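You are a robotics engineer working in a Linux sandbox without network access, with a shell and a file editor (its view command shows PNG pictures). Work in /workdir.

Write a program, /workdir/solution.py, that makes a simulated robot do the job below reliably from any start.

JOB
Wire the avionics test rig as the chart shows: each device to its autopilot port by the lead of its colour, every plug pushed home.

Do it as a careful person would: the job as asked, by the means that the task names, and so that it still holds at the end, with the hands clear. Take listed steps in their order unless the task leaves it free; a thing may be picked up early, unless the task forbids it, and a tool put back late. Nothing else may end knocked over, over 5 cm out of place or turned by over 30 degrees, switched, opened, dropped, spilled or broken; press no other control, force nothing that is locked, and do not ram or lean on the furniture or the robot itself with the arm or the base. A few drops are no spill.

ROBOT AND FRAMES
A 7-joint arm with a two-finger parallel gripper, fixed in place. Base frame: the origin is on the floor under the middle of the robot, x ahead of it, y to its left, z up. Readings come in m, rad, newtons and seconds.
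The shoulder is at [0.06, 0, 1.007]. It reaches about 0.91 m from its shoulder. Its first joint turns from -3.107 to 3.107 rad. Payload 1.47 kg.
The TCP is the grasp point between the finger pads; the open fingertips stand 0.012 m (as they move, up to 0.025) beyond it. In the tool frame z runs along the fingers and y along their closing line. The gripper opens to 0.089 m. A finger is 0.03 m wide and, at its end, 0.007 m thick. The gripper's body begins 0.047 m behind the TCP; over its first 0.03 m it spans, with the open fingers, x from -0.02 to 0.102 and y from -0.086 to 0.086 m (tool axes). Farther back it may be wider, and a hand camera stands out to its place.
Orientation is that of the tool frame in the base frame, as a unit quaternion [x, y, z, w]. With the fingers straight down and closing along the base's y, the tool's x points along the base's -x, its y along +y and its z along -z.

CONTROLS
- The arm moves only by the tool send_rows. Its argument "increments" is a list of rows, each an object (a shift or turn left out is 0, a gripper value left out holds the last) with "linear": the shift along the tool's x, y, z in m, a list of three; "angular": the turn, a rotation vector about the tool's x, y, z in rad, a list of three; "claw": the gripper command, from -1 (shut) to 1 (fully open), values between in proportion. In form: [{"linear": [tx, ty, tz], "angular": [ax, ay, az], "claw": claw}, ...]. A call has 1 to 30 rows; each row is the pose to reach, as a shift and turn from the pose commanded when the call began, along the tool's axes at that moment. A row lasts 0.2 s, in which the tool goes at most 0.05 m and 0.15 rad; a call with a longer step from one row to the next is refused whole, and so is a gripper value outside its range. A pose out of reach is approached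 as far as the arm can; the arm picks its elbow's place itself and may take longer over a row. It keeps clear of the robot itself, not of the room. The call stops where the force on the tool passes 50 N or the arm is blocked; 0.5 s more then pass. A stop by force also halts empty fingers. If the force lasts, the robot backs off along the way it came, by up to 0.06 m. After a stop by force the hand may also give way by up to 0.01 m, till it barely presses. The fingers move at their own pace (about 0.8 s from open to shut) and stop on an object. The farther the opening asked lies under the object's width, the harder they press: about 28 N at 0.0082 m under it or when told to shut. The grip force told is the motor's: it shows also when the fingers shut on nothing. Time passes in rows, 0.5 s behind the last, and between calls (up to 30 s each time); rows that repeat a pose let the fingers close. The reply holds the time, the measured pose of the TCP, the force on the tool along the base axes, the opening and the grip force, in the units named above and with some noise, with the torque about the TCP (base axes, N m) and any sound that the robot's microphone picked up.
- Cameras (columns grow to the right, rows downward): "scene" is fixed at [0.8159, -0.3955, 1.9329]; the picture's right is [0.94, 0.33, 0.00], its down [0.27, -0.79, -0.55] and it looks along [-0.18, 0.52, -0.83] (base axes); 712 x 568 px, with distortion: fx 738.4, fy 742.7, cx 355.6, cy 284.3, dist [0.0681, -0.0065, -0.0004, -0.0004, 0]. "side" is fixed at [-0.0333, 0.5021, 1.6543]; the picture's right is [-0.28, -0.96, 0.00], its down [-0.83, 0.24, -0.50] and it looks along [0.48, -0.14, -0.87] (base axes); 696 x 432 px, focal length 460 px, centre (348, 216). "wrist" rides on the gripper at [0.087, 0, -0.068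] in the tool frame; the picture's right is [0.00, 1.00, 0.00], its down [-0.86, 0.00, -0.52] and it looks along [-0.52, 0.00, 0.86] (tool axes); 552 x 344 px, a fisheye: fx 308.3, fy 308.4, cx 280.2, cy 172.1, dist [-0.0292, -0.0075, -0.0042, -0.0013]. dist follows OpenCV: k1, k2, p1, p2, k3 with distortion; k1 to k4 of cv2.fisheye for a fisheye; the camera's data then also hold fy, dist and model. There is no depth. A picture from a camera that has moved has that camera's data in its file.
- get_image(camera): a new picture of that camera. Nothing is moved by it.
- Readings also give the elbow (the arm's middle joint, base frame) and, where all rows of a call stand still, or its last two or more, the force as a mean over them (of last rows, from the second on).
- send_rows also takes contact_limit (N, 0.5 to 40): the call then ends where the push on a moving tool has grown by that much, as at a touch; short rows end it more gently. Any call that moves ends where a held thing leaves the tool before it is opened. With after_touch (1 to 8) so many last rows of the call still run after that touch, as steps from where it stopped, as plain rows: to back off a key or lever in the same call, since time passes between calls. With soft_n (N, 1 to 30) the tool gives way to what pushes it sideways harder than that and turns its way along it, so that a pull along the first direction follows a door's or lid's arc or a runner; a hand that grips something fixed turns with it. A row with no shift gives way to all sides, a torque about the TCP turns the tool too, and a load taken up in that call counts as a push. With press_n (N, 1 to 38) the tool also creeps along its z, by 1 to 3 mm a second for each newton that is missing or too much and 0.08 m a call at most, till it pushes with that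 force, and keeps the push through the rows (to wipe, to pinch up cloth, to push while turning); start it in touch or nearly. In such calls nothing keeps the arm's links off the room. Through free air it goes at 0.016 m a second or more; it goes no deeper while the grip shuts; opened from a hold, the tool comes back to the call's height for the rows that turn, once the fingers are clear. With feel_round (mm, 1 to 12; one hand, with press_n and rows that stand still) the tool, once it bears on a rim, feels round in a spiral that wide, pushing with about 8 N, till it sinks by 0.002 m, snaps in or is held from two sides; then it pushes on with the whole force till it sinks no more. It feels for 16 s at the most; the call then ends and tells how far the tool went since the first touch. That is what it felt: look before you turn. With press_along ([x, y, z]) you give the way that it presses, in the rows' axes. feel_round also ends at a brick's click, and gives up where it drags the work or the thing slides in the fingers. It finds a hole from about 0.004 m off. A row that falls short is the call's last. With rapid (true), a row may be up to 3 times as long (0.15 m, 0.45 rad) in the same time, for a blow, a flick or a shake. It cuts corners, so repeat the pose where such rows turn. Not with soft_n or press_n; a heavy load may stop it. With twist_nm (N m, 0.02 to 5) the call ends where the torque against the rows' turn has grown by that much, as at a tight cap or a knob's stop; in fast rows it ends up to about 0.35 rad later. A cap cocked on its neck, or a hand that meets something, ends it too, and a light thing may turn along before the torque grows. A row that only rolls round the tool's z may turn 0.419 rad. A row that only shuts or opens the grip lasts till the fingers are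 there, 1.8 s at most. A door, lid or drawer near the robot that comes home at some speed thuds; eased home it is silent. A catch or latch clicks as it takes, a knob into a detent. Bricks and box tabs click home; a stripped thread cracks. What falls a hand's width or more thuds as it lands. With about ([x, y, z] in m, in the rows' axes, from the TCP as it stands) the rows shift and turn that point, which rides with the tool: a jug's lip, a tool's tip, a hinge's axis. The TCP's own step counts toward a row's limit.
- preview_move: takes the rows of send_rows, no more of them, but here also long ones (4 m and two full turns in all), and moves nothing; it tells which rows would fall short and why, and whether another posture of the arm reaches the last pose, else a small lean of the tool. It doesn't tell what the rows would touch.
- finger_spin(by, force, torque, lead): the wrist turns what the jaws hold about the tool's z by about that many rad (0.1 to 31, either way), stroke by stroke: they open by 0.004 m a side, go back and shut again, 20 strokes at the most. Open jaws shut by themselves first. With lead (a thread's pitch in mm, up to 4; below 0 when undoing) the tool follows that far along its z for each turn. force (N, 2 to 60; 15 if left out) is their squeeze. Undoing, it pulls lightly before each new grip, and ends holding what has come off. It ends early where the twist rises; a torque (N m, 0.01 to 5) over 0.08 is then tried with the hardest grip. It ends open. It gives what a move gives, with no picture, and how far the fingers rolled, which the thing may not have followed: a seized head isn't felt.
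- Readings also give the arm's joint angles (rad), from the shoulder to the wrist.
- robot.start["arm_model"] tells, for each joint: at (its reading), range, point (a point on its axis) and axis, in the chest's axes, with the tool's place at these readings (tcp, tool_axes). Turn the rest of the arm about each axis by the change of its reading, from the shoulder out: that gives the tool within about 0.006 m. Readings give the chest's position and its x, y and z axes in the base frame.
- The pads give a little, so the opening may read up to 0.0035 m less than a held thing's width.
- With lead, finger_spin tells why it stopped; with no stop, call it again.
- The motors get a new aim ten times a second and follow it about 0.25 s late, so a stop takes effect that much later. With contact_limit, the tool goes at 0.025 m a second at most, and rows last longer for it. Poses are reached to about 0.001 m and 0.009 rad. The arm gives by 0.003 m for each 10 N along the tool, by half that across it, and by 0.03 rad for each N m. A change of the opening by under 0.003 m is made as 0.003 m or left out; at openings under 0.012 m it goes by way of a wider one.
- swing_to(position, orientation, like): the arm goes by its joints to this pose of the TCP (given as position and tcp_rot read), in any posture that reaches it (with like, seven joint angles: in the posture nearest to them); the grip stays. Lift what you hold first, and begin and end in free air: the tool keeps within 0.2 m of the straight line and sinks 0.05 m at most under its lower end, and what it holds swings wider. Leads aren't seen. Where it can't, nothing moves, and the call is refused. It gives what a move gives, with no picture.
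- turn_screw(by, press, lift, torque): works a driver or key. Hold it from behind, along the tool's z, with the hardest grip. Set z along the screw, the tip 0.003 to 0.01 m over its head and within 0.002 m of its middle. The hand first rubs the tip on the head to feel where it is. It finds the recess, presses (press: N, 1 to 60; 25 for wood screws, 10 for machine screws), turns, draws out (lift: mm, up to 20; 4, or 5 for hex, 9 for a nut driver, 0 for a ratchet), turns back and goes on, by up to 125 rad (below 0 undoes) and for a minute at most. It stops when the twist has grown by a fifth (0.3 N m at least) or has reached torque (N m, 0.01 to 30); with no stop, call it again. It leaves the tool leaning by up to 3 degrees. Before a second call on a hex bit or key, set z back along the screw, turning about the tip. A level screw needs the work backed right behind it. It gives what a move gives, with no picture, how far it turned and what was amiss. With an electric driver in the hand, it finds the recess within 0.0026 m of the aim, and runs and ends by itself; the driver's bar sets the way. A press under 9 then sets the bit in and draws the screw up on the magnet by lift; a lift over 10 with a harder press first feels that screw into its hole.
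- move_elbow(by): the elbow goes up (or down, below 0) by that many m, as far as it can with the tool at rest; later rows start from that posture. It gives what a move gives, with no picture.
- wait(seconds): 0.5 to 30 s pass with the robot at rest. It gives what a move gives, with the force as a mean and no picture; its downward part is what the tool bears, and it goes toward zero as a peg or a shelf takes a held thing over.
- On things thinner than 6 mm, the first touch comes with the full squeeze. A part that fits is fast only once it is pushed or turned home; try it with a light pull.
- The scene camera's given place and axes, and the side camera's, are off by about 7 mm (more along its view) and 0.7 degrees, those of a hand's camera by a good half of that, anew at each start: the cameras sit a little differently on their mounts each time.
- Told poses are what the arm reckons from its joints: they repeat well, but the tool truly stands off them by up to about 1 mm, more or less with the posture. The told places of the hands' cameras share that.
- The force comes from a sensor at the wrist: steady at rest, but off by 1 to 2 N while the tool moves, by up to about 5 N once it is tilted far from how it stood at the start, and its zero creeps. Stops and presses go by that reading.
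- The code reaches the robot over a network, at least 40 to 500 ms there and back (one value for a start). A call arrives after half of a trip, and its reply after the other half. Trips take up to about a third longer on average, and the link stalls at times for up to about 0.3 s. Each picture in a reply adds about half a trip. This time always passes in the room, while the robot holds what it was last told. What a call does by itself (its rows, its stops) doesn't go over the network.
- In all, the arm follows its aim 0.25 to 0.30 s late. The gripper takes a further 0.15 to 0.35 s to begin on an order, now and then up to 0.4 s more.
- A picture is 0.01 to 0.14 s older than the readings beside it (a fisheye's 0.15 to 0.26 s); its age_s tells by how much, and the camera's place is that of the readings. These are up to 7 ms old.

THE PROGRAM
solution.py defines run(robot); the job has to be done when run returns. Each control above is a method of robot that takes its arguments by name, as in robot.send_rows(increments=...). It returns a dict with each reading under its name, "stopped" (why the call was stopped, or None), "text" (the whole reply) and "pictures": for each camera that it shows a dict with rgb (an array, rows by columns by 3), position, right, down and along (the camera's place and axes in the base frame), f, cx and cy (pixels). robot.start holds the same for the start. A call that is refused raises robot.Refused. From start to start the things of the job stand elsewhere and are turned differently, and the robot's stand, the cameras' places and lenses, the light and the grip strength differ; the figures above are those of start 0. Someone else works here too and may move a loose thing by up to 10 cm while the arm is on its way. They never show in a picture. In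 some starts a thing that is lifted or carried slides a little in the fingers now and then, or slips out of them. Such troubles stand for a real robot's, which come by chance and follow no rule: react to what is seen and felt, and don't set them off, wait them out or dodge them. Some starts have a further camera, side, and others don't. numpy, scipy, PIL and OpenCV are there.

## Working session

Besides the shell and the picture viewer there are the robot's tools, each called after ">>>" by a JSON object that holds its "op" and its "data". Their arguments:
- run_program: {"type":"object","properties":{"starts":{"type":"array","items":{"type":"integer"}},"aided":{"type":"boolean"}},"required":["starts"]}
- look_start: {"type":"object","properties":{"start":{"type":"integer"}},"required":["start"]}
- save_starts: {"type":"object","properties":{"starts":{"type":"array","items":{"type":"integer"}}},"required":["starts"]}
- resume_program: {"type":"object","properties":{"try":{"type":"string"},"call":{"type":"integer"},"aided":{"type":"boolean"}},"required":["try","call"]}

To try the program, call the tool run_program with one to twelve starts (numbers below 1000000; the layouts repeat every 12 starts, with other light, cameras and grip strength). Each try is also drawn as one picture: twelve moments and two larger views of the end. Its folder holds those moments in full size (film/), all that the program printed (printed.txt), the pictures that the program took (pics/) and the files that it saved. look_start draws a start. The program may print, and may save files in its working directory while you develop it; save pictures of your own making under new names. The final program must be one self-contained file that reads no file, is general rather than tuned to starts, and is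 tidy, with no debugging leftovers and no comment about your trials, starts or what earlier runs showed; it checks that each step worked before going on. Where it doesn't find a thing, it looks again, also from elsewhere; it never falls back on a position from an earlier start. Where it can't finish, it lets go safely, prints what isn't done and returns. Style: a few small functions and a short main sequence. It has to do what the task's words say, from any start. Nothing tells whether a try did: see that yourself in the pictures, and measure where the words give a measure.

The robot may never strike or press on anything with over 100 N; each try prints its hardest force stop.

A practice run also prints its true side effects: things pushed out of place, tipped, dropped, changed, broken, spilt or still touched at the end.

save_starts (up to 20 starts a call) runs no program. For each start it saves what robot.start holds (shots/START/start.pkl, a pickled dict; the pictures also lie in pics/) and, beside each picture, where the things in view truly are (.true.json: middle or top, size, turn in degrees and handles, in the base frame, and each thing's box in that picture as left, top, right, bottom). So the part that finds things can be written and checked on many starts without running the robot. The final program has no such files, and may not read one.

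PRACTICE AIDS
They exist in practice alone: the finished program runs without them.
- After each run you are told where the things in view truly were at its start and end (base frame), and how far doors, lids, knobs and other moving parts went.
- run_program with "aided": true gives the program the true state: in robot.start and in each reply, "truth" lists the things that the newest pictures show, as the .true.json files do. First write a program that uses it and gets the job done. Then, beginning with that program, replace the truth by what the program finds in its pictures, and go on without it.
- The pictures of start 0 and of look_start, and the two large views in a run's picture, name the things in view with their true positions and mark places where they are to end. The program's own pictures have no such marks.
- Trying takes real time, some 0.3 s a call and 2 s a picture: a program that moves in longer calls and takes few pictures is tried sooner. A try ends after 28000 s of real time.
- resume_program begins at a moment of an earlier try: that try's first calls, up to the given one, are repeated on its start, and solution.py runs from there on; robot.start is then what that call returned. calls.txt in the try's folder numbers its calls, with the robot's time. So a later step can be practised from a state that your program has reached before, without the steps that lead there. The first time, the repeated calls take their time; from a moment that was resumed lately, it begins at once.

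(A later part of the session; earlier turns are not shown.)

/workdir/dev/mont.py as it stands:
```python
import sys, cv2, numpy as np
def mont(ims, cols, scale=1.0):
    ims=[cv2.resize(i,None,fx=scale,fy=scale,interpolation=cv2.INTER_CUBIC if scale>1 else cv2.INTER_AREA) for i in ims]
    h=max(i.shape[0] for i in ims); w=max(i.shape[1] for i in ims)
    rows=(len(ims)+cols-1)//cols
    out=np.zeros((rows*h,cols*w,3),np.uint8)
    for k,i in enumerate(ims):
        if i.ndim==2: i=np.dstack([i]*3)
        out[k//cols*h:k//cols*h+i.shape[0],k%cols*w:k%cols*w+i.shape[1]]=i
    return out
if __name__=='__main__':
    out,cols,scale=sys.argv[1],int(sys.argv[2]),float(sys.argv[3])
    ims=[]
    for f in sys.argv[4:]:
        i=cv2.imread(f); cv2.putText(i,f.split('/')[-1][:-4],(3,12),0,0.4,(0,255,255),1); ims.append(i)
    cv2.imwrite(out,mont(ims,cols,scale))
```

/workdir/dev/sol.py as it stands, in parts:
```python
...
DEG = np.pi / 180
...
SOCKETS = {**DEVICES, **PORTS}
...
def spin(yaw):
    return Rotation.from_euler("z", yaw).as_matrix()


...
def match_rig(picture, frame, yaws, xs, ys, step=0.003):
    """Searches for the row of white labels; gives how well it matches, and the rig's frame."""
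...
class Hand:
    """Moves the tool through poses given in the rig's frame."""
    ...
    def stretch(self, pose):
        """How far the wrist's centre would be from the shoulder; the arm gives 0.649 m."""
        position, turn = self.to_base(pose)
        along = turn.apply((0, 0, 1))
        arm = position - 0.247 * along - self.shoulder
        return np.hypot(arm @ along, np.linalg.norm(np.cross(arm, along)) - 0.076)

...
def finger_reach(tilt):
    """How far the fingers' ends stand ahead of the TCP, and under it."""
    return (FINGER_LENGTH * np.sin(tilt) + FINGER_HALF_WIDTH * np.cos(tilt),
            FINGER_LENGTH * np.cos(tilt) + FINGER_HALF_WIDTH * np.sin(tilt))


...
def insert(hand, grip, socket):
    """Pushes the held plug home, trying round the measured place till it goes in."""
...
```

>>> {"op": "run_program", "data": {"starts": [1,3,5,8], "aided": true}}

```text
start 1: the program ran to its end; ended at 243 s after 120 calls; force stops 0; side effects: none; picture: runs/007_start1/film.png
truly, at the start (base frame, m): orange lead middle [0.748, 0.13, 0.732]; orange plug middle [0.61, 0.245, 0.736], turned 50.0 degrees; orange plug middle [0.886, 0.016, 0.736], turned -130.0 degrees; yellow lead middle [0.669, 0.095, 0.732]; yellow plug middle [0.549, 0.228, 0.736], turned 42.0 degrees; yellow plug middle [0.79, -0.037, 0.736], turned -138.0 degrees; purple lead middle [0.616, 0.04, 0.732]; purple plug middle [0.48, 0.158, 0.736], turned 49.0 degrees; purple plug middle [0.751, -0.077, 0.736], turned -131.0 degrees; white lead middle [0.334, 0.381, 0.732]; white plug middle [0.208, 0.508, 0.736], turned 45.0 degrees; white plug middle [0.461, 0.254, 0.736], turned -135.0 degrees; blue lead middle [0.295, 0.363, 0.732]; blue plug middle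 [0.166, 0.487, 0.736], turned 46.0 degrees; blue plug middle [0.424, 0.238, 0.736], turned -134.0 degrees; green lead middle [0.453, 0.432, 0.732]
truly, at the end (base frame, m): orange lead middle [0.748, 0.13, 0.732]; orange plug middle [0.61, 0.245, 0.736], turned 50.0 degrees; orange plug middle [0.886, 0.016, 0.736], turned -130.0 degrees; yellow lead middle [0.669, 0.095, 0.732]; yellow plug middle [0.549, 0.228, 0.736], turned 42.0 degrees; yellow plug middle [0.79, -0.037, 0.736], turned -138.0 degrees; purple lead middle [0.616, 0.04, 0.732]; purple plug middle [0.48, 0.158, 0.736], turned 49.0 degrees; purple plug middle [0.751, -0.077, 0.736], turned -131.0 degrees; white lead middle [0.334, 0.381, 0.732]; white plug middle [0.208, 0.508, 0.736], turned 45.0 degrees; white plug middle [0.461, 0.254, 0.736], turned -135.0 degrees; blue lead middle [0.295, 0.363, 0.732]; blue plug middle [0.166, 0.487, 0.736], turned 46.0 degrees; blue plug middle [0.424, 0.238, 0.736], turned -134.0 degrees; green lead middle [0.613, 0.209, 0.738]
the green plug is not held by its sides
the green plug is not held by its sides
the green plug is not held by its sides
the green plug is not held by its sides
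the green plug is not held by its sides
the green plug is not held by its sides
Not done: ['AILERON', 'ELEVATOR', 'RUDDER', 'MOTOR', 'RADIO', 'POWER', '1', '2', '3', '4', '5', '6', '7']
real 952

start 3: the program ran to its end; ended at 218 s after 97 calls; force stops 0; side effects: none; picture: runs/007_start3/film.png
truly, at the start (base frame, m): orange lead middle [0.413, -0.257, 0.732]; orange plug middle [0.414, -0.078, 0.736], turned 0.0 degrees; orange plug middle [0.412, -0.436, 0.736], turned 180.0 degrees; yellow lead middle [0.507, -0.279, 0.732]; yellow plug middle [0.481, -0.102, 0.736], turned 8.0 degrees; yellow plug middle [0.532, -0.457, 0.736], turned -172.0 degrees; purple lead middle [0.362, -0.265, 0.732]; purple plug middle [0.357, -0.085, 0.736], turned 2.0 degrees; purple plug middle [0.367, -0.444, 0.736], turned -178.0 degrees; white lead middle [0.414, 0.195, 0.732]; white plug middle [0.422, 0.374, 0.736], turned -3.0 degrees; white plug middle [0.406, 0.016, 0.736], turned 177.0 degrees; blue lead middle [0.352, 0.163, 0.732]; blue plug middle [0.358, 0.342, 0.736], turned -2.0 degrees; blue plug middle [0.346, -0.017, 0.736], turned 178.0 degrees; green lead middle [0.532, 0.086, 0.732]
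truly, at the end (base frame, m): orange lead middle [0.413, -0.257, 0.732]; orange plug middle [0.414, -0.078, 0.736], turned 0.0 degrees; orange plug middle [0.412, -0.436, 0.736], turned 180.0 degrees; yellow lead middle [0.507, -0.279, 0.732]; yellow plug middle [0.481, -0.102, 0.736], turned 8.0 degrees; yellow plug middle [0.532, -0.457, 0.736], turned -172.0 degrees; purple lead middle [0.362, -0.265, 0.732]; purple plug middle [0.357, -0.085, 0.736], turned 2.0 degrees; purple plug middle [0.367, -0.444, 0.736], turned -178.0 degrees; white lead middle [0.414, 0.195, 0.732]; white plug middle [0.422, 0.374, 0.736], turned -3.0 degrees; white plug middle [0.406, 0.016, 0.736], turned 177.0 degrees; blue lead middle [0.352, 0.163, 0.732]; blue plug middle [0.358, 0.342, 0.736], turned -2.0 degrees; blue plug middle [0.346, -0.017, 0.736], turned 178.0 degrees; green lead middle [0.532, 0.086, 0.732]
the green plug is not held by its sides
the green plug is not held by its sides
the green plug is not held by its sides
the green plug is not held by its sides
the green plug is not held by its sides
the green plug is not held by its sides
Not done: ['AILERON', 'ELEVATOR', 'RUDDER', 'MOTOR', 'RADIO', 'COMPASS', 'POWER', '1', '2', '3', '4', '5', '6', '7']
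real 746

start 5: the program ran to its end; ended at 56 s after 25 calls; force stops 0; side effects: none; picture: runs/007_start5/film.png
truly, at the start (base frame, m): orange lead middle [0.419, -0.172, 0.732]; orange plug middle [0.419, 0.008, 0.736], turned 0.0 degrees; orange plug middle [0.42, -0.351, 0.736], turned -180.0 degrees; yellow lead middle [0.482, -0.165, 0.732]; yellow plug middle [0.489, 0.014, 0.736], turned -2.0 degrees; yellow plug middle [0.475, -0.344, 0.736], turned 178.0 degrees; purple lead middle [0.357, -0.157, 0.732]; purple plug middle [0.36, 0.022, 0.736], turned -1.0 degrees; purple plug middle [0.354, -0.336, 0.736], turned 179.0 degrees; white lead middle [0.418, 0.287, 0.732]; white plug middle [0.419, 0.466, 0.736], turned 0.0 degrees; white plug middle [0.417, 0.107, 0.736], turned 180.0 degrees; blue lead middle [0.346, 0.287, 0.732]; blue plug middle [0.345, 0.466, 0.736], turned 0.0 degrees; blue plug middle [0.347, 0.108, 0.736], turned -180.0 degrees; green lead middle [0.519, 0.268, 0.732]
truly, at the end (base frame, m): orange lead middle [0.419, -0.172, 0.732]; orange plug middle [0.419, 0.008, 0.736], turned 0.0 degrees; orange plug middle [0.42, -0.351, 0.736], turned -180.0 degrees; yellow lead middle [0.482, -0.165, 0.732]; yellow plug middle [0.489, 0.014, 0.736], turned -2.0 degrees; yellow plug middle [0.475, -0.344, 0.736], turned 178.0 degrees; purple lead middle [0.357, -0.157, 0.732]; purple plug middle [0.36, 0.022, 0.736], turned -1.0 degrees; purple plug middle [0.354, -0.336, 0.736], turned 179.0 degrees; white lead middle [0.418, 0.287, 0.732]; white plug middle [0.419, 0.466, 0.736], turned 0.0 degrees; white plug middle [0.417, 0.107, 0.736], turned 180.0 degrees; blue lead middle [0.346, 0.287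, 0.732]; blue plug middle [0.345, 0.466, 0.736], turned 0.0 degrees; blue plug middle [0.347, 0.108, 0.736], turned -180.0 degrees; green lead middle [0.519, 0.268, 0.732]

    try: _run(_Robot(robot))
         ~~~~^^^^^^^^^^^^^^^
  File "solution.py", line 482, in run
    grip = grasp(hand, plug, socket)
  File "solution.py", line 526, in g
    try: r = f(*a, **k)
             ~^^^^^^^^^
  File "solution.py", line 410, in grasp
    hand.go(pose - (0, 0, 0.006, 0, 0), step=0.003, contact_limit=3)
    ~~~~~~~^^^^^^^^^^^^^^^^^^^^^^^^^^^^^^^^^^^^^^^^^^^^^^^^^^^^^^^^^
  File "solution.py", line 303, in go
    if self.read(self.robot.send_rows(increments=rows, **limits), part[-1])["stopped"]:
                 ~~~~~~~~~~~~~~~~~~~~^^^^^^^^^^^^^^^^^^^^^^^^^^^
  File "solution.py", line 505, in call
    rep = f(**kw)
    return self._answer()
           ~~~~~~~~~~~~^^
Refused: row 1 steps farther than a row can; nothing moved

real 211

start 8: the program ran to its end; ended at 434 s after 200 calls; force stops 0; side effects: none; picture: runs/007_start8/film.png
truly, at the start (base frame, m): orange lead middle [0.56, -0.268, 0.732]; orange plug middle [0.568, -0.089, 0.736], turned -3.0 degrees; orange plug middle [0.552, -0.447, 0.736], turned 177.0 degrees; yellow lead middle [0.7, -0.284, 0.732]; yellow plug middle [0.688, -0.102, 0.736], turned 8.0 degrees; yellow plug middle [0.738, -0.457, 0.736], turned -172.0 degrees; purple lead middle [0.506, -0.288, 0.732]; purple plug middle [0.497, -0.109, 0.736], turned 3.0 degrees; purple plug middle [0.516, -0.467, 0.736], turned -177.0 degrees; white lead middle [0.563, 0.177, 0.732]; white plug middle [0.562, 0.356, 0.736], turned 0.0 degrees; white plug middle [0.565, -0.002, 0.736], turned -180.0 degrees; blue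 lead middle [0.498, 0.193, 0.732]; blue plug middle [0.498, 0.372, 0.736], turned 0.0 degrees; blue plug middle [0.498, 0.014, 0.736], turned 180.0 degrees; green lead middle [0.687, 0.203, 0.732]
truly, at the end (base frame, m): orange lead middle [0.558, -0.268, 0.732]; orange plug middle [0.567, -0.089, 0.736], turned -8.0 degrees; orange plug middle [0.552, -0.447, 0.736], turned 177.0 degrees; yellow lead middle [0.612, 0.099, 0.74]; yellow plug middle [0.696, 0.239, 0.76], turned -86.0 degrees; yellow plug middle [0.625, 0.002, 0.737], turned -80.0 degrees; purple lead middle [0.506, -0.288, 0.732]; purple plug middle [0.497, -0.109, 0.736], turned 3.0 degrees; purple plug middle [0.516, -0.467, 0.736], turned -177.0 degrees; white lead middle [0.563, 0.177, 0.732]; white plug middle [0.562, 0.356, 0.736], turned 0.0 degrees; white plug middle [0.563, -0.002, 0.736], turned 179.0 degrees; blue lead middle [0.498, 0.193, 0.732]; blue plug middle [0.498, 0.372, 0.736], turned 0.0 degrees; blue plug middle [0.498, 0.014, 0.736], turned 180.0 degrees; green lead middle [0.585, -0.161, 0.739]
the green lead is caught
the green lead is caught
the green plug is not held by its sides
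the green plug is not held by its sides
the green plug is not held by its sides
the green plug is not held by its sides
Not done: ['AILERON', 'RUDDER', 'MOTOR', 'RADIO', 'POWER', '1', '2', '4', '5', '6', '7']
real 1985
```

```bash
cd /workdir; cat > dev/show.py <<'E'
"""show.py RUN [from [to]] : one line per logged step"""
import sys,pickle; sys.path.insert(0,'/workdir/dev')
from sol import *
def load(run): return pickle.load(open(f'/workdir/runs/{run}/log.pkl','rb'))
def rigpose(rep,fr):
    x,y,z=(spin(-fr[3])@Rotation.from_quat(rep['tcp_rot']).as_matrix()).T
    return np.r_[1e3*spin(-fr[3])@(rep['position']-fr[:3]),np.arctan2(y[0],-y[1])/DEG,np.arctan2(x[2],-z[2])/DEG]
def fmt(a):
    if isinstance(a,dict):
        if 'score' in a: return '%s(%.0f,%.0f,%.0f°,%.2f)'%(a['colour'][0],a['x']*1e3,a['y']*1e3,a['yaw']/DEG,a['score'])
        return ' '.join(fmt(v) for v in a.values())
    if isinstance(a,(list,tuple)): return ' '.join(fmt(x) for x in a if x is not None)
    if isinstance(a,np.ndarray): return '['+' '.join('%.4f'%x for x in a.ravel())+']'
    if isinstance(a,(float,np.floating)): return '%.4f'%a
    if isinstance(a,set) or a is None: return ''
    return str(a)
if __name__=='__main__':
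    log=load(sys.argv[1]); lo=int(sys.argv[2]) if len(sys.argv)>2 else 0; hi=int(sys.argv[3]) if len(sys.argv)>3 else 1e9
    n=0
    for e in log:
        if e[0]=='call': n=e[5]
        if not lo<=n<=hi: continue
        if e[0]=='call':
            _,name,kw,r,fm,n=e
            if 'position' not in r: print(' ',n,'pic'); continue
            fr=fm[0]
            print(' ',n,'%.0fs'%r['time_s'],*['%.1f'%v for v in rigpose(r,fr)],'w%.1f'%(r['gripper_width']*1e3),'F',*['%.0f'%v for v in spin(-fr[3])@r['wrist_force']],'J3=%.1f'%r['joint angles'][2],
                  'lim%s'%kw['contact_limit'] if 'contact_limit' in kw else '',name if name!='send_rows' else '','STOP' if r['stopped'] else '',r.get('heard') or '','REACH' if any('reach' in k for k in r) else '')
        elif e[0]=='in':
            if e[1] not in('fit_rig','match_rig','choose','survey'): print('>',e[1],fmt(e[2]))
        elif e[0]=='out':
            if fmt(e[2]): print('<',e[1],fmt(e[2]))
        else: print('!',*e[1:2],e[-1])
E
python3 dev/show.py 007_start1 0 62
```

```text
> locate_rig 
< match_rig 0.6788 [0.5940 0.3606 0.7300 0.7854]
  1 8s -70.1 0.9 259.7 0.1 14.8 w88.8 F -0 -0 0 J3=0.1  swing_to   
  2 9s -70.3 0.7 260.1 0.1 14.8 w88.8 F 0 -0 -0 J3=0.1     
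  3 pic
< match_rig 0.7863 [0.6009 0.3394 0.7300 0.7767]
< fit_rig [0.6001 0.3395 0.7326 0.7776] [0.0000 -0.0000 0.0000 0.0000 0.0000 0.0000]
  4 12s -59.3 219.7 90.6 -0.0 15.4 w88.8 F 0 -0 0 J3=0.1     
  5 pic
  6 16s -39.2 99.7 110.2 -89.8 15.0 w88.8 F 0 -0 -0 J3=-0.3     
  7 pic
  8 19s -59.8 -0.3 90.0 0.1 -0.1 w88.8 F 0 -0 0 J3=0.1     
  9 pic
  10 21s -59.9 -0.4 90.2 -0.0 35.2 w88.8 F 0 0 -0 J3=0.5     
  11 pic
  12 25s -40.6 -100.5 110.0 89.8 15.0 w88.8 F 0 0 0 J3=0.7     
  13 pic
  14 29s -70.3 -200.4 90.3 0.2 24.9 w88.8 F 0 0 0 J3=0.5     
  15 pic
< fit_rig [0.5985 0.3356 0.7299 0.7846] [0.0002 0.0013 0.0032 -0.0067 0.0051 -0.0039]
< fit_rig [0.5985 0.3356 0.7300 0.7846] [0.0002 0.0012 0.0032 -0.0070 0.0052 -0.0037]
  16 33s -135.2 -199.9 270.3 -0.2 15.2 w88.8 F -0 0 -0 J3=0.5     
  17 pic
  18 41s -134.9 200.4 270.7 -0.1 15.3 w88.8 F 0 -0 0 J3=0.9     
  19 pic
< survey o(-54,-73,96°,1.33) o(-22,-431,-84°,1.25) y(-110,-41,88°,1.28) y(-127,-400,-92°,1.26) p(-209,-41,96°,1.37) p(-183,-401,-88°,1.36) w(-154,39,-92°,1.39) w(-154,398,92°,0.89) b(-191,54,-92°,1.34) b(-199,415,88°,1.28) g(-53,-10,-96°,1.44) g(-14,349,84°,1.40) r(-87,60,-92°,1.49) r(-87,420,92°,1.30)
< choose g(-53,-10,-96°,1.44) COMPASS
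> inspect g(-53,-10,-96°,1.44) 
  20 47s -46.9 49.2 89.3 -95.9 15.0 w60.0 F 0 -0 0 J3=0.6     
  21 pic
< inspect g(-53,-8,-96°,1.48)
> grasp g(-53,-8,-96°,1.48) COMPASS
  22 49s -52.0 4.1 87.5 -95.9 15.0 w26.9 F -0 -0 -0 J3=0.6     
  23 50s -52.1 3.9 45.3 -95.9 15.1 w26.9 F -0 -0 -0 J3=0.6     
  24 52s -52.1 4.3 28.1 -95.9 15.0 w26.9 F -0 -0 1 J3=0.6 lim3  STOP  
  25 53s -52.2 4.2 29.3 -95.9 15.0 w26.9 F 0 -0 -0 J3=0.6     
  26 54s -52.2 4.2 29.3 -95.9 15.0 w16.1 F 0 -0 -0 J3=0.6     
< grasp green 0.2618 0.0250 0.0228
> carry green 0.2618 0.0250 0.0228 COMPASS 
  27 56s -79.9 3.8 72.9 -95.9 15.0 w16.1 F -0 -0 -0 J3=0.6     
  28 67s -80.5 -230.4 72.1 -7.1 14.9 w16.1 F 0 0 -0 J3=0.9 lim6    
  29 68s -80.3 -229.6 72.7 -0.4 14.9 w16.1 F 0 -0 0 J3=0.9 lim6    
  30 70s -46.9 -229.8 53.6 0.1 14.8 w16.1 F -0 -0 0 J3=0.9     
> insert green 0.2618 0.0250 0.0228 COMPASS
  31 pic
< fit_rig [0.5987 0.3362 0.7299 0.7846] [0.0002 0.0012 0.0032 -0.0070 0.0052 -0.0037]
  32 71s -37.6 -230.1 52.6 0.0 14.8 w16.1 F 0 -0 -0 J3=0.9     
  33 73s -32.3 -229.8 52.9 0.2 14.8 w16.1 F -0 1 -0 J3=0.9 lim14  STOP  
  34 74s -37.5 -229.6 54.9 -0.3 15.1 w16.1 F 0 0 -0 J3=0.9     
  35 76s -31.4 -229.3 53.4 -0.6 14.7 w16.1 F 0 -0 -2 J3=0.9 lim14  STOP  
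  36 78s -24.9 -229.5 53.2 0.2 14.4 w16.1 F -4 1 -1 J3=0.9 lim24  STOP snap 
> let_go 
  37 79s -24.4 -230.0 56.2 0.1 15.6 w23.9 F 0 -0 -0 J3=0.9     
  38 81s -24.6 -230.7 125.9 0.2 15.5 w23.9 F 0 0 -0 J3=0.9     
  39 83s -134.7 -200.0 269.6 -0.0 14.9 w88.8 F 0 -0 -0 J3=1.3     
  40 pic
  41 90s -134.7 200.4 269.3 -0.0 14.9 w88.8 F 0 -0 -0 J3=2.1     
  42 pic
< survey o(-54,-73,96°,1.32) o(-21,-431,-84°,1.29) y(-127,-401,-92°,1.29) y(-110,-41,88°,1.27) p(-209,-41,96°,1.36) p(-183,-402,-88°,1.36) w(-155,38,-92°,1.37) w(-154,398,92°,1.21) b(-191,53,-92°,1.35) b(-199,414,96°,1.26) g(-64,75,80°,1.25) r(-87,59,-92°,1.50) r(-87,420,88°,1.41)
< choose g(-64,75,80°,1.25) 7
> inspect g(-64,75,80°,1.25) 
  43 97s -74.4 16.2 89.7 79.9 15.2 w60.0 F -0 0 0 J3=1.1     
  44 pic
< inspect g(-64,76,80°,1.48)
> grasp g(-64,76,80°,1.48) 7
  45 99s -66.7 64.0 88.2 79.9 15.0 w26.9 F -0 0 -0 J3=1.1     
  46 100s -66.0 65.0 45.8 80.0 15.1 w26.9 F -0 0 0 J3=1.0     
  47 101s -66.0 63.8 41.3 79.9 15.0 w26.9 F -0 0 0 J3=1.0 lim3  STOP  
  48 102s -65.7 64.2 42.5 80.0 15.0 w26.9 F -0 -0 -0 J3=1.0     
  49 103s -66.2 65.0 41.9 79.9 15.0 w0.0 F 0 0 -0 J3=1.0     
! grasp the green plug is not held by its sides
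> put_down 
> let_go 
  50 104s -66.2 65.0 41.9 79.9 15.2 w23.9 F 0 0 -0 J3=1.0     
  51 106s -66.0 64.9 111.5 80.0 15.0 w23.9 F 0 -0 -0 J3=1.1     
  52 109s -135.7 199.8 270.6 0.2 15.2 w88.8 F 0 0 -0 J3=2.2     
  53 pic
  54 115s -135.0 -200.1 268.9 -0.0 15.0 w88.8 F 0 -0 -0 J3=1.2     
  55 pic
< survey o(-54,-73,96°,1.32) o(-21,-432,-84°,1.28) y(-127,-401,-92°,1.28) y(-110,-41,88°,1.26) p(-208,-41,96°,1.37) p(-183,-402,-88°,1.36) w(-155,39,-92°,1.38) w(-155,398,92°,1.10) b(-191,53,-92°,1.33) b(-199,414,96°,1.30) g(-64,75,80°,1.25) r(-87,59,-92°,1.50) r(-87,420,88°,1.42)
< choose g(-64,75,80°,1.25) 7
> inspect g(-64,75,80°,1.25) 
  56 122s -74.3 16.4 90.3 79.8 15.0 w60.0 F 0 -0 -0 J3=1.2     
  57 pic
< inspect g(-64,76,80°,1.49)
> grasp g(-64,76,80°,1.49) 7
  58 124s -66.9 64.7 87.7 80.2 14.9 w26.9 F 0 -0 -0 J3=1.2     
  59 125s -66.2 65.2 46.2 80.3 15.0 w26.9 F 0 -0 -0 J3=1.1     
  60 126s -66.2 65.0 40.9 80.1 15.0 w26.9 F -0 -0 0 J3=1.1 lim3  STOP  
  61 127s -66.2 64.6 42.2 80.2 14.9 w26.9 F -0 0 -0 J3=1.1     
  62 129s -66.3 64.7 42.2 80.2 14.9 w0.0 F -0 0 -0 J3=1.1     
! grasp the green plug is not held by its sides
> put_down 
> let_go 
```

```bash
cd /workdir; python3 dev/show.py 007_start5 15 62; python3 dev/show.py 007_start3 15 35
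```

```text
  15 pic
< fit_rig [0.5602 0.0643 0.7304 -0.0016] [-0.0020 0.0005 0.0014 0.0059 0.0077 0.0038]
< fit_rig [0.5602 0.0642 0.7304 -0.0017] [-0.0021 0.0006 0.0013 0.0059 0.0083 0.0041]
  16 38s -135.1 -199.7 270.2 0.2 15.2 w88.7 F 0 -1 0 J3=-1.6     
  17 pic
  18 45s -134.5 200.4 269.6 0.1 15.2 w88.7 F 0 -0 -0 J3=-1.7     
  19 pic
< survey o(-138,-58,92°,1.26) o(-138,-419,-92°,1.08) y(-68,-52,88°,1.29) y(-82,-413,-92°,1.08) p(-197,-44,92°,1.36) p(-204,-404,-92°,1.22) w(-141,41,-92°,1.33) w(-138,401,92°,1.33) b(-211,401,92°,1.31) b(-210,42,-92°,1.22) g(-42,22,-92°,1.37) g(-32,384,88°,1.35) r(-78,54,-88°,1.41) r(-87,416,92°,1.39)
< choose g(-42,22,-92°,1.37) COMPASS
> inspect g(-42,22,-92°,1.37) 
  20 51s -117.7 179.3 238.1 -15.6 15.3 w60.0 F -0 0 0 J3=-2.0     REACH
  21 pic
< inspect g(-43,23,-92°,1.37)
> grasp g(-43,23,-92°,1.37) COMPASS
  22 53s -118.3 176.6 236.6 -16.1 15.1 w26.8 F 0 -0 0 J3=-2.0     REACH
  23 54s -116.8 173.1 234.4 -16.8 15.1 w26.8 F 0 -0 0 J3=-2.0     REACH
  24 56s -115.9 167.3 227.9 -18.4 15.2 w26.8 F 0 -0 0 J3=-2.0 lim3    REACH
! send_rows row 1 steps farther than a row can; nothing moved
! grasp row 1 steps farther than a row can; nothing moved
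  15 pic
< fit_rig [0.5622 -0.0345 0.7308 -0.0011] [-0.0007 0.0002 -0.0014 -0.0083 0.0070 0.0013]
< fit_rig [0.5622 -0.0345 0.7309 -0.0009] [-0.0006 0.0003 -0.0016 -0.0083 0.0066 0.0010]
  16 38s -135.4 -199.8 270.0 -0.2 15.2 w88.7 F -0 0 -0 J3=2.2     
  17 pic
  18 44s -135.1 200.4 270.2 -0.2 15.2 w88.7 F -0 0 -0 J3=2.7     
  19 pic
< survey o(-146,-43,88°,1.30) o(-148,-403,-92°,1.20) y(-78,-67,96°,1.31) y(-27,-423,-80°,1.20) p(-203,-50,92°,1.36) p(-194,-411,-92°,1.30) w(-155,52,-96°,1.36) w(-140,410,92°,0.88) b(-215,18,-96°,1.32) b(-203,379,92°,1.29) g(-25,301,88°,1.34) g(-31,-60,-92°,1.33) r(-36,373,80°,1.49) r(-87,16,-96°,1.45)
< choose g(-31,-60,-92°,1.33) COMPASS
> inspect g(-31,-60,-92°,1.33) 
  20 52s -29.0 -0.5 89.6 -92.0 15.0 w60.0 F -0 0 0 J3=2.5     
  21 pic
< inspect g(-31,-58,-92°,1.45)
> grasp g(-31,-58,-92°,1.45) COMPASS
  22 54s -30.9 -45.8 88.1 -91.9 15.0 w26.7 F -1 -0 -0 J3=2.5     
  23 55s -30.2 -46.3 46.4 -91.9 15.0 w26.7 F -0 0 0 J3=2.5     
  24 57s -30.3 -45.6 41.2 -91.9 14.9 w26.7 F -1 -0 1 J3=2.5 lim3  STOP  
  25 58s -30.3 -45.4 42.2 -91.9 14.9 w26.7 F -0 0 -0 J3=2.5     
  26 60s -30.4 -45.5 42.0 -91.9 14.9 w0.0 F -0 0 -1 J3=2.5     
! grasp the green plug is not held by its sides
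> put_down 
> let_go 
  27 61s -30.4 -45.5 42.0 -91.9 15.0 w24.1 F -0 0 -0 J3=2.5     
  28 63s -30.8 -46.3 111.8 -91.9 15.0 w24.1 F -0 0 0 J3=2.4     
  29 66s -135.3 -199.6 269.6 0.2 15.1 w88.7 F -0 -0 -0 J3=2.1     
  30 pic
  31 74s -134.1 200.2 269.7 0.2 14.9 w88.7 F -0 -0 -0 J3=2.7     
  32 pic
< survey o(-146,-43,88°,1.29) o(-148,-402,-92°,1.21) y(-78,-67,96°,1.31) y(-28,-423,-84°,1.20) p(-202,-50,96°,1.35) p(-193,-410,-92°,1.30) w(-155,52,-96°,1.39) w(-139,411,88°,0.92) b(-203,379,92°,1.29) b(-214,19,-96°,1.29) g(-31,-59,-92°,1.34) g(-25,301,92°,1.33) r(-36,373,84°,1.47) r(-87,16,-96°,1.46)
< choose g(-31,-59,-92°,1.34) COMPASS
> inspect g(-31,-59,-92°,1.34) 
  33 81s -28.1 0.2 90.2 -92.1 15.1 w59.7 F -0 0 0 J3=2.5     
  34 pic
< inspect g(-31,-58,-92°,1.48)
> grasp g(-31,-58,-92°,1.48) COMPASS
  35 83s -30.8 -46.2 87.8 -92.1 15.1 w26.7 F -0 0 0 J3=2.4     
```

```bash
cd /workdir; python3 - <<'E'
import sys; sys.path.insert(0,'dev')
from show import *
from mont import mont
ims=[]
for run,ns in (('007_start1',(21,31,44)),('007_start3',(21,34))):
    log=load(run)
    for e in log:
        if e[0]=='call' and e[5] in ns:
            ims.append(e[3]['pictures']['wrist']['rgb'][:,:,::-1].copy())
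            fr,m=e[4]
            print(run,e[5],[(t['name'],np.round(1e3*spin(-fr[3])@(t['centre']-fr[:3])),t.get('tilt'),t.get('yaw')) for t in e[3].get('truth',[]) if 'green plug' in t['name']])
cv2.imwrite('tmp/a.png',mont(ims,3,1))
for e in load('007_start1'):
    if e[0]=='call' and e[5] in (24,47): print(e[3]['stopped'],e[3]['torque'],e[3]['wrist_force'],e[3]['joint angles'])
E
ls runs/007_start3/film | head -20
```

```text
007_start1 21 []
007_start1 31 []
007_start1 44 []
007_start3 21 []
007_start3 34 []
stopped in row 8: the force on the tool changed by as much as was asked; the commanded pose now lies on the row's line, as far along as the tool got [0.04, 0.01, -0.01] [0.0, -0.4, 0.7] [0.159, 0.75, 0.553, 1.724, -0.834, 0.913, 2.049]
stopped in row 4: the force on the tool changed by as much as was asked; the commanded pose now lies on the row's line, as far along as the tool got [-0.01, -0.03, -0.01] [-0.2, 0.0, 0.1] [-0.288, 0.908, 0.986, 1.834, -0.634, 0.84, -1.241]
00_0s.png
01_12s.png
02_37s.png
03_52s.png
04_63s.png
05_86s.png
06_103s.png
07_125s.png
08_139s.png
09_161s.png
10_198s.png
11_218s.png
```

View /workdir/tmp/a.png

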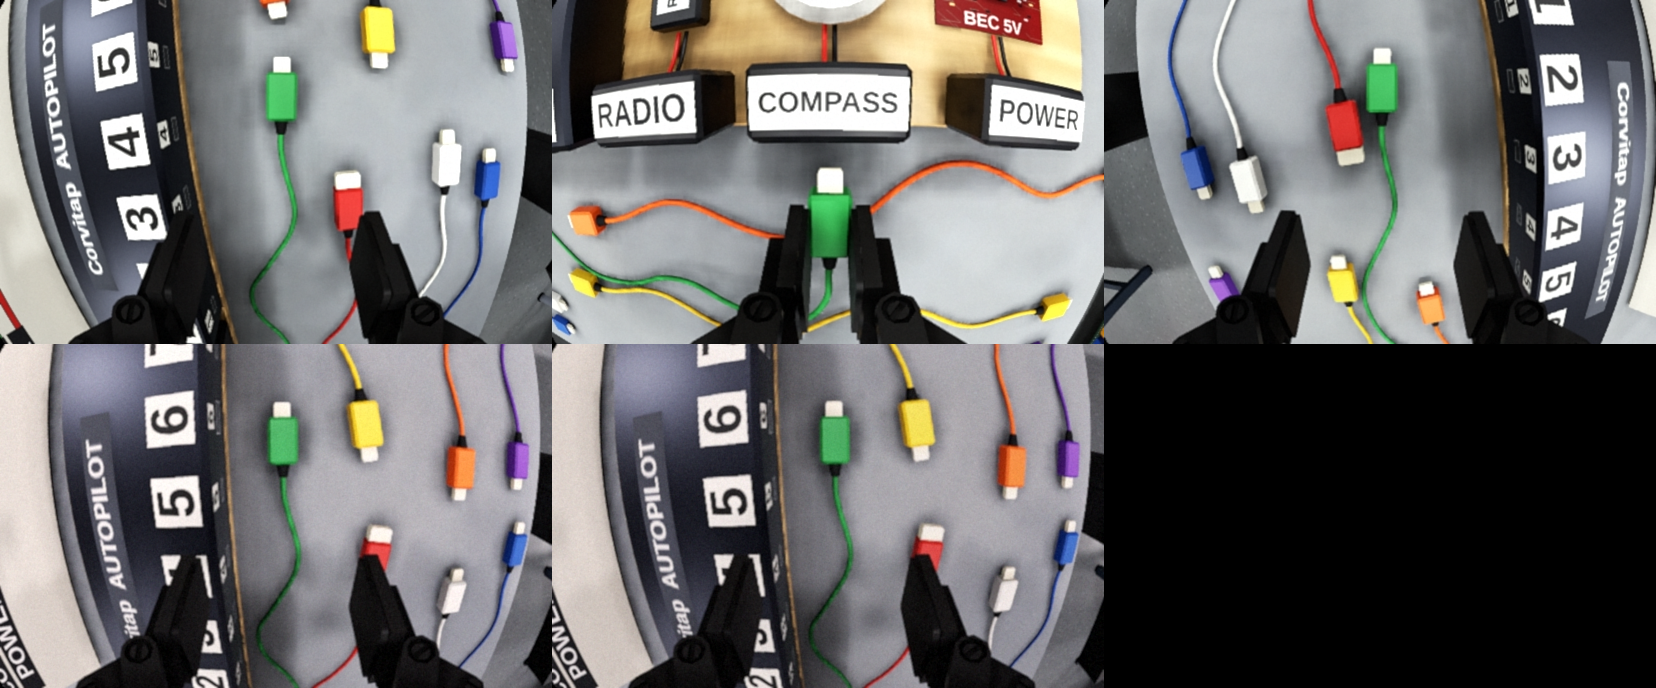

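```bash
cd /workdir; python3 dev/show.py 007_start8 15 150 | grep -v ' pic$' | awk '/^[<>!]/ || /STOP/ || /REACH/' | cut -c1-230
```

```text
< fit_rig [0.7097 -0.0359 0.7297 -0.0002] [0.0011 -0.0017 0.0010 -0.0043 0.0035 0.0103]
< fit_rig [0.7097 -0.0359 0.7297 -0.0003] [0.0011 -0.0018 0.0009 -0.0048 0.0037 0.0103]
< survey o(-141,-54,88°,1.31) o(-157,-413,-96°,1.25) y(30,-423,-80°,1.23) y(-21,-67,100°,1.21) p(-193,-434,-92°,1.34) p(-213,-73,96°,1.32) w(-148,392,92°,1.44) w(-146,32,-92°,1.41) b(-213,409,92°,1.36) b(-212,48,-92°,1.36) g(-22,4
< choose r(-16,-4,-88°,1.45) POWER
> inspect r(-16,-4,-88°,1.45) 
< inspect r(-17,-1,-88°,1.53)
> draw_out r(-17,-1,-88°,1.53)
  23 54s -18.3 -1.9 37.5 -0.2 0.1 w0.0 F -0 0 0 J3=0.7 lim3  STOP  
< survey o(-141,-54,88°,1.32) o(-157,-414,-92°,1.30) y(29,-423,-80°,1.25) y(-21,-67,100°,1.25) p(-194,-434,-88°,1.37) p(-213,-73,96°,1.36) w(-145,32,-92°,1.43) w(-148,392,92°,1.43) b(-212,48,-92°,1.37) b(-213,409,92°,1.35) g(-21,4
< choose y(-21,-67,100°,1.25) ELEVATOR
> inspect y(-21,-67,100°,1.25) 
< inspect y(-22,-68,96°,1.44)
> draw_out y(-22,-68,96°,1.44)
  34 83s -21.2 -68.4 37.8 0.1 0.1 w0.0 F 0 0 0 J3=2.0 lim3  STOP  
< survey o(-141,-53,88°,1.32) o(-157,-414,-92°,1.26) y(-43,-69,104°,1.28) y(30,-423,-80°,1.25) p(-213,-73,96°,1.37) p(-193,-434,-92°,1.36) w(-145,32,-92°,1.40) w(-148,392,92°,1.33) b(-212,48,-92°,1.34) b(-213,409,92°,1.32) g(-23,5
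< choose g(-23,58,-92°,1.37) COMPASS
> inspect g(-23,58,-92°,1.37) 
< inspect g(-23,60,-92°,1.45)
> draw_out g(-23,60,-92°,1.45)
  45 110s -23.5 59.7 37.8 0.1 -0.2 w0.0 F 0 0 0 J3=1.9 lim3  STOP  
< survey o(-141,-54,88°,1.28) o(-157,-414,-92°,1.25) y(-43,-69,104°,1.26) y(30,-423,-80°,1.22) p(-213,-73,96°,1.35) p(-193,-434,-92°,1.34) w(-146,32,-92°,1.41) w(-148,392,92°,1.32) b(-212,48,-92°,1.35) b(-213,409,92°,1.32) g(-48,5
< choose y(-43,-69,104°,1.26) ELEVATOR
> inspect y(-43,-69,104°,1.26) 
< inspect y(-43,-70,104°,1.41)
> grasp y(-43,-70,104°,1.41) ELEVATOR
  57 135s -39.7 -82.0 31.4 103.9 15.0 w26.7 F -1 1 1 J3=2.2 lim3  STOP  
< grasp yellow 0.2618 0.0250 0.0261
> carry yellow 0.2618 0.0250 0.0261 ELEVATOR 
> insert yellow 0.2618 0.0250 0.0261 ELEVATOR
< fit_rig [0.7098 -0.0357 0.7303 -0.0003] [0.0011 -0.0018 0.0009 -0.0048 0.0037 0.0103]
  66 162s -31.7 275.8 56.1 0.4 15.1 w15.9 F -0 1 -1 J3=2.0 lim14  STOP  
  67 164s -27.2 276.1 56.5 0.1 14.3 w15.9 F -3 1 0 J3=2.0 lim24  STOP snap 
> let_go 
< survey o(-141,-54,88°,1.32) o(-157,-414,-92°,1.29) y(-77,-35,-88°,1.29) p(-213,-73,96°,1.38) p(-193,-434,-92°,1.37) w(-146,32,-92°,1.42) w(-148,392,92°,1.30) b(-213,409,92°,1.37) b(-212,48,-92°,1.35) g(-22,419,88°,1.37) g(-49,58
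< choose y(-77,-35,-88°,1.29) 3
> inspect y(-77,-35,-88°,1.29) 
< inspect y(-76,-32,-88°,1.40)
> grasp y(-76,-32,-88°,1.40) 3
  78 190s -75.6 -19.9 28.4 -87.8 15.0 w26.7 F 0 -0 0 J3=1.9 lim3  STOP  
< grasp yellow 0.2618 0.0250 0.0229
> carry yellow 0.2618 0.0250 0.0229 3 
> insert yellow 0.2618 0.0250 0.0229 3
< fit_rig [0.7097 -0.0356 0.7300 -0.0003] [0.0011 -0.0018 0.0009 -0.0048 0.0037 0.0103]
  86 203s -30.9 37.1 53.3 -0.1 14.8 w15.9 F -0 0 -1 J3=2.1 lim14  STOP  
  87 206s -24.1 36.8 53.4 0.2 14.4 w15.9 F -4 1 0 J3=2.1 lim24  STOP snap 
> let_go 
< survey o(-141,-54,88°,1.29) o(-157,-414,-92°,1.27) p(-213,-73,96°,1.36) p(-194,-434,-88°,1.34) w(-145,32,-92°,1.44) w(-148,392,92°,1.26) b(-212,48,-92°,1.36) b(-213,410,92°,1.32) g(-22,420,88°,1.36) g(-48,58,-96°,1.27) r(-32,357
< choose g(-48,58,-96°,1.27) COMPASS
> inspect g(-48,58,-96°,1.27) 
< inspect g(-48,59,-96°,1.43)
> grasp g(-48,59,-96°,1.43) COMPASS
  98 229s -45.8 71.4 28.5 -96.2 14.9 w26.7 F 0 0 0 J3=1.9 lim3  STOP  
< grasp green 0.2618 0.0250 0.0233
> carry green 0.2618 0.0250 0.0233 COMPASS 
> insert green 0.2618 0.0250 0.0233 COMPASS
< fit_rig [0.7103 -0.0358 0.7301 -0.0003] [0.0011 -0.0018 0.0009 -0.0048 0.0037 0.0103]
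  107 262s -30.4 -230.0 53.8 0.3 14.6 w15.9 F -1 0 -1 J3=2.2 lim14  STOP  
  108 265s -22.4 -229.0 53.9 0.2 14.1 w15.9 F -3 1 -1 J3=2.2 lim24  STOP snap 
> let_go 
< survey o(-142,-53,84°,1.27) o(-157,-414,-92°,1.25) p(-213,-73,96°,1.37) p(-194,-434,-88°,1.33) w(-145,32,-92°,1.42) w(-149,392,96°,1.25) b(-213,410,92°,1.37) b(-212,48,-92°,1.36) g(-59,24,64°,1.26) r(-47,314,84°,1.51) r(-42,-17,
< choose g(-59,24,64°,1.26) 7
> inspect g(-59,24,64°,1.26) 
< inspect g(-58,28,64°,1.45)
> grasp g(-58,28,64°,1.45) 7
  119 288s -63.3 16.9 36.3 64.1 15.1 w26.7 F 0 -0 -0 J3=2.2 lim3  STOP  
< grasp green 0.2618 0.0250 0.0313
> carry green 0.2618 0.0250 0.0313 7 
  122 292s -73.6 17.9 70.1 63.3 14.4 w15.9 F 0 -1 0 J3=2.2   STOP pop 
  123 295s -75.1 -8.4 70.6 54.5 15.0 w15.9 F 1 3 -1 J3=2.1 lim6  STOP  
! carry the green lead is caught
> put_down 
  125 299s -117.8 -2.3 36.4 54.5 15.9 w15.9 F 1 3 0 J3=2.1 lim3  STOP  
> let_go 
< survey o(-157,-414,-92°,1.26) o(-141,-54,84°,1.08) p(-213,-73,96°,1.36) p(-193,-434,-88°,1.32) w(-145,32,-92°,1.45) w(-148,392,92°,1.36) b(-212,48,-92°,1.35) b(-213,409,92°,1.35) g(-109,14,56°,1.15) r(-46,315,80°,1.49) r(-41,-38
< choose g(-109,14,56°,1.15) 7
> inspect g(-109,14,56°,1.15) 
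< inspect g(-107,19,52°,1.29)
> grasp g(-107,19,52°,1.29) 7
  136 323s -113.6 9.7 28.8 52.2 15.2 w27.3 F 0 0 0 J3=2.1 lim3  STOP  
  138 325s -113.6 9.9 30.3 51.7 15.2 w15.9 F 0 -0 -0 J3=2.1   STOP  
< grasp green 0.2618 0.0250 0.0238
> carry green 0.2618 0.0250 0.0238 7 
  140 328s -112.5 -1.4 72.6 47.9 15.3 w15.9 F 1 3 -1 J3=2.0 lim6  STOP  
! carry the green lead is caught
> put_down 
  142 330s -120.0 1.1 72.7 47.6 15.3 w15.9 F 1 3 -1 J3=2.0 lim3  STOP  
> let_go 
< survey o(-157,-413,-96°,1.23) o(-140,-54,80°,1.18) p(-213,-73,96°,1.37) p(-193,-434,-92°,1.32) w(-146,32,-92°,1.43) w(-148,392,92°,1.36) b(-212,48,-92°,1.37) b(-213,410,92°,1.35) g(-111,27,48°,1.22) r(-46,316,80°,1.48) r(-35,-40
< choose g(-111,27,48°,1.22) 7
> inspect g(-111,27,48°,1.22) 
< inspect g(-111,21,56°,1.39)
> grasp g(-111,21,56°,1.39) 7
```

View /workdir/runs/007_start8/film.png

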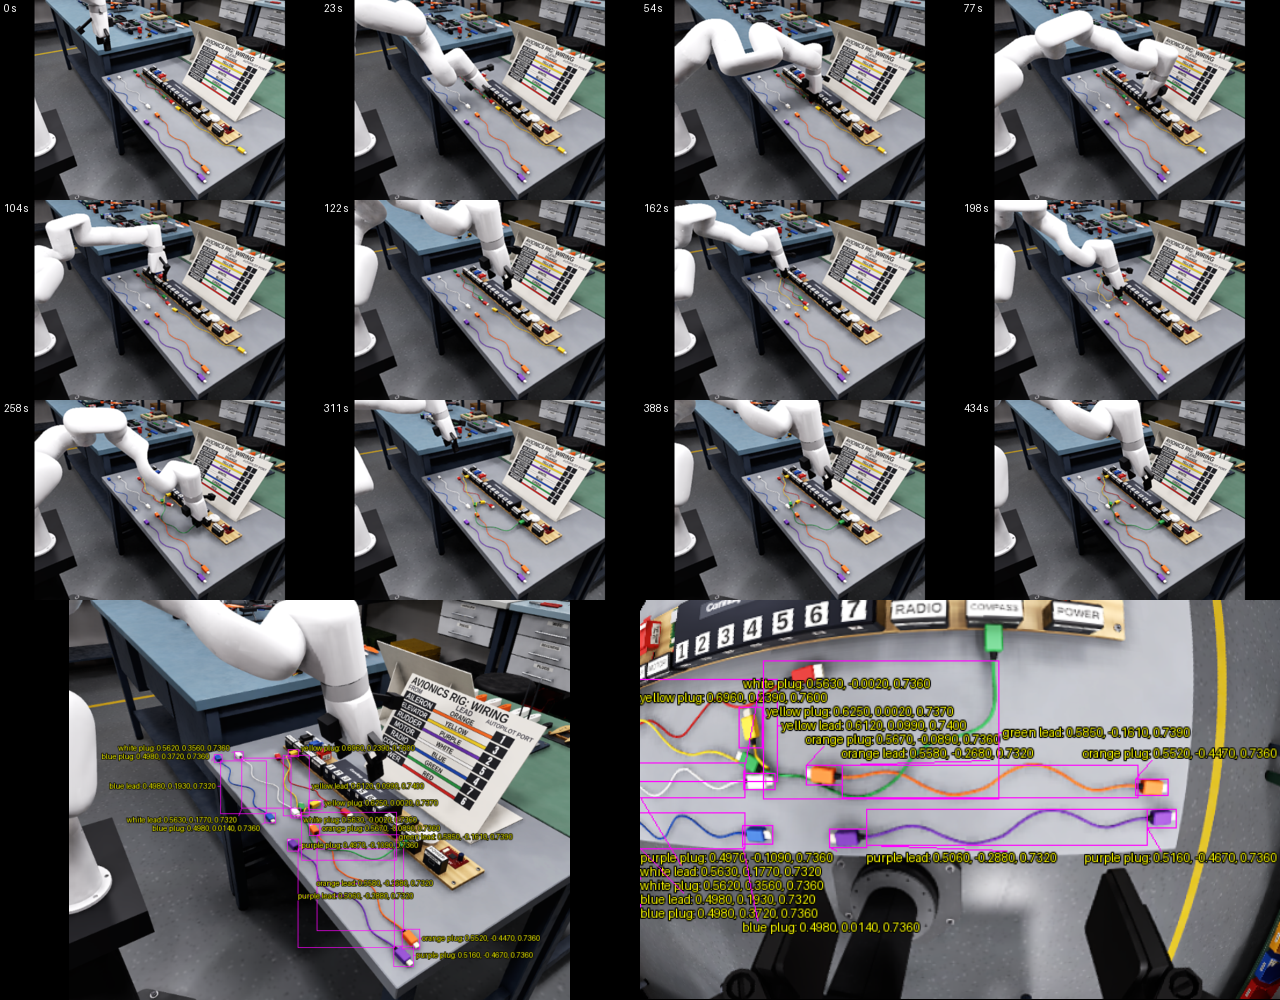

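```bash
cd /workdir; python3 - <<'E'
import sys; sys.path.insert(0,'dev')
from show import *
for e in load('007_start8'):
    if e[0]=='call' and e[5] in (122,123,138,66,67): print(e[5],e[3]['stopped'])
E
python3 dev/show.py 007_start8 22 27 | grep '^ '; python3 dev/show.py 007_start8 62 69 | grep '^ ';python3 dev/show.py 007_start8 84 88 | grep '^ '; python3 dev/show.py 007_start8 105 109 | grep '^ '
python3 - <<'E'
import sys; sys.path.insert(0,'/workdir/dev')
from sol import *
import pickle
class R: pass
for s in range(12):
    r=R(); r.start=pickle.load(open(f'/workdir/shots/{s}/start.pkl','rb'))
    sc,fr=match_rig(r.start['pictures']['scene'],np.array([0,0,.73,0]),np.arange(-45,46,45)*DEG,(0.25,1),(-.8,.8))
    h=Hand(r,fr); out=[]
    for k in ('AILERON','ELEVATOR','4','COMPASS','POWER'):
        for t in range(0,60,2):
            f,u=finger_reach(t*DEG)
            if h.stretch((-f-.004,SOCKETS[k],u+.028,0,t*DEG))<.635: break
        out.append(t)
    print(s,np.round(spin(-fr[3])@(h.shoulder-fr[:3]),2),out,['%.3f'%h.stretch(p) for p in ((-.05,.36,.075,1.57,.1),(-.05,-.36,.075,-1.57,.1),(-.15,.36,.075,1.57,.1),(-.15,-.36,.075,-1.57,.1),(-.14,.4,.03,1.57,.1))])
E
```

```text
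66 stopped in row 8: the force on the tool changed by as much as was asked; the commanded pose now lies on the row's line, as far along as the tool got
67 stopped in row 9: the force on the tool changed by as much as was asked; the commanded pose now lies on the row's line, as far along as the tool got
122 stopped in row 4: the held thing left the tool; the commanded pose is now the measured one
123 stopped in row 5: the force on the tool changed by as much as was asked; the commanded pose now lies on the row's line, as far along as the tool got
138 stopped in row 1: the held thing left the tool; the commanded pose is now the measured one
  22 52s -18.2 -1.3 44.7 -0.1 0.1 w0.0 F -0 0 0 J3=0.7     
  23 54s -18.3 -1.9 37.5 -0.2 0.1 w0.0 F -0 0 0 J3=0.7 lim3  STOP  
  24 55s -18.1 -1.9 37.5 -0.2 0.1 w0.0 F -0 0 2 J3=0.7     
  25 57s -57.4 -1.4 37.5 -0.2 0.2 w0.0 F 2 0 4 J3=0.7     
  26 58s -57.7 -1.5 105.8 -0.2 0.0 w0.0 F -0 0 0 J3=0.7     
  27 60s -135.5 -199.8 269.4 -0.1 15.1 w88.7 F 0 0 0 J3=1.0     
  62 156s -80.5 275.6 76.9 0.0 14.9 w15.9 F 0 0 -0 J3=1.9 lim6    
  63 158s -46.2 275.1 56.3 0.2 15.2 w15.9 F 0 0 -0 J3=2.0     
  64 pic
  65 159s -38.8 275.6 56.7 0.2 15.2 w15.9 F 0 0 -0 J3=2.0     
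  66 162s -31.7 275.8 56.1 0.4 15.1 w15.9 F -0 1 -1 J3=2.0 lim14  STOP  
  67 164s -27.2 276.1 56.5 0.1 14.3 w15.9 F -3 1 0 J3=2.0 lim24  STOP snap 
  68 165s -27.0 274.7 57.7 -0.4 14.8 w24.1 F 0 0 0 J3=2.0     
  69 167s -27.4 275.7 128.0 -0.3 14.9 w24.1 F 0 0 -0 J3=1.9     
  84 pic
  85 201s -37.3 36.3 54.4 -0.2 14.9 w15.9 F 0 0 -1 J3=2.1     
  86 203s -30.9 37.1 53.3 -0.1 14.8 w15.9 F -0 0 -1 J3=2.1 lim14  STOP  
  87 206s -24.1 36.8 53.4 0.2 14.4 w15.9 F -4 1 0 J3=2.1 lim24  STOP snap 
  88 208s -24.1 36.9 53.4 0.1 14.4 w24.1 F 0 0 -0 J3=2.1     
  105 pic
  106 260s -37.8 -229.9 54.5 0.3 14.9 w15.9 F 0 -0 -0 J3=2.2     
  107 262s -30.4 -230.0 53.8 0.3 14.6 w15.9 F -1 0 -1 J3=2.2 lim14  STOP  
  108 265s -22.4 -229.0 53.9 0.2 14.1 w15.9 F -3 1 -1 J3=2.2 lim24  STOP snap 
  109 266s -22.3 -229.9 55.4 0.1 15.4 w24.1 F 0 -0 -0 J3=2.2     
0 [-0.67  0.1   0.28] [0, 0, 0, 6, 16] ['0.591', '0.683', '0.499', '0.604', '0.523']
1 [-0.63  0.12  0.28] [0, 0, 0, 0, 10] ['0.546', '0.666', '0.453', '0.591', '0.478']
2 [-0.65  0.02  0.28] [0, 0, 0, 0, 0] ['0.600', '0.623', '0.513', '0.540', '0.542']
3 [-0.51  0.01  0.28] [0, 0, 0, 0, 0] ['0.489', '0.506', '0.410', '0.430', '0.443']
4 [-0.6  -0.03  0.28] [0, 0, 0, 0, 0] ['0.587', '0.553', '0.507', '0.468', '0.539']
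5 [-0.48 -0.05  0.28] [0, 0, 0, 0, 0] ['0.502', '0.447', '0.431', '0.368', '0.467']
6 [-0.62  0.08  0.28] [0, 0, 0, 0, 2] ['0.555', '0.631', '0.466', '0.552', '0.493']
7 [-0.63  0.04  0.28] [0, 0, 0, 0, 0] ['0.575', '0.617', '0.488', '0.536', '0.517']
8 [-0.63  0.04  0.28] [0, 0, 0, 0, 0] ['0.575', '0.617', '0.488', '0.536', '0.517']
9 [-0.65  0.03  0.28] [0, 0, 0, 0, 2] ['0.597', '0.626', '0.510', '0.543', '0.538']
10 [-0.58  0.04  0.28] [0, 0, 0, 0, 0] ['0.529', '0.571', '0.444', '0.493', '0.474']
11 [-0.61  0.04  0.28] [0, 0, 0, 0, 0] ['0.561', '0.601', '0.475', '0.520', '0.504']
```

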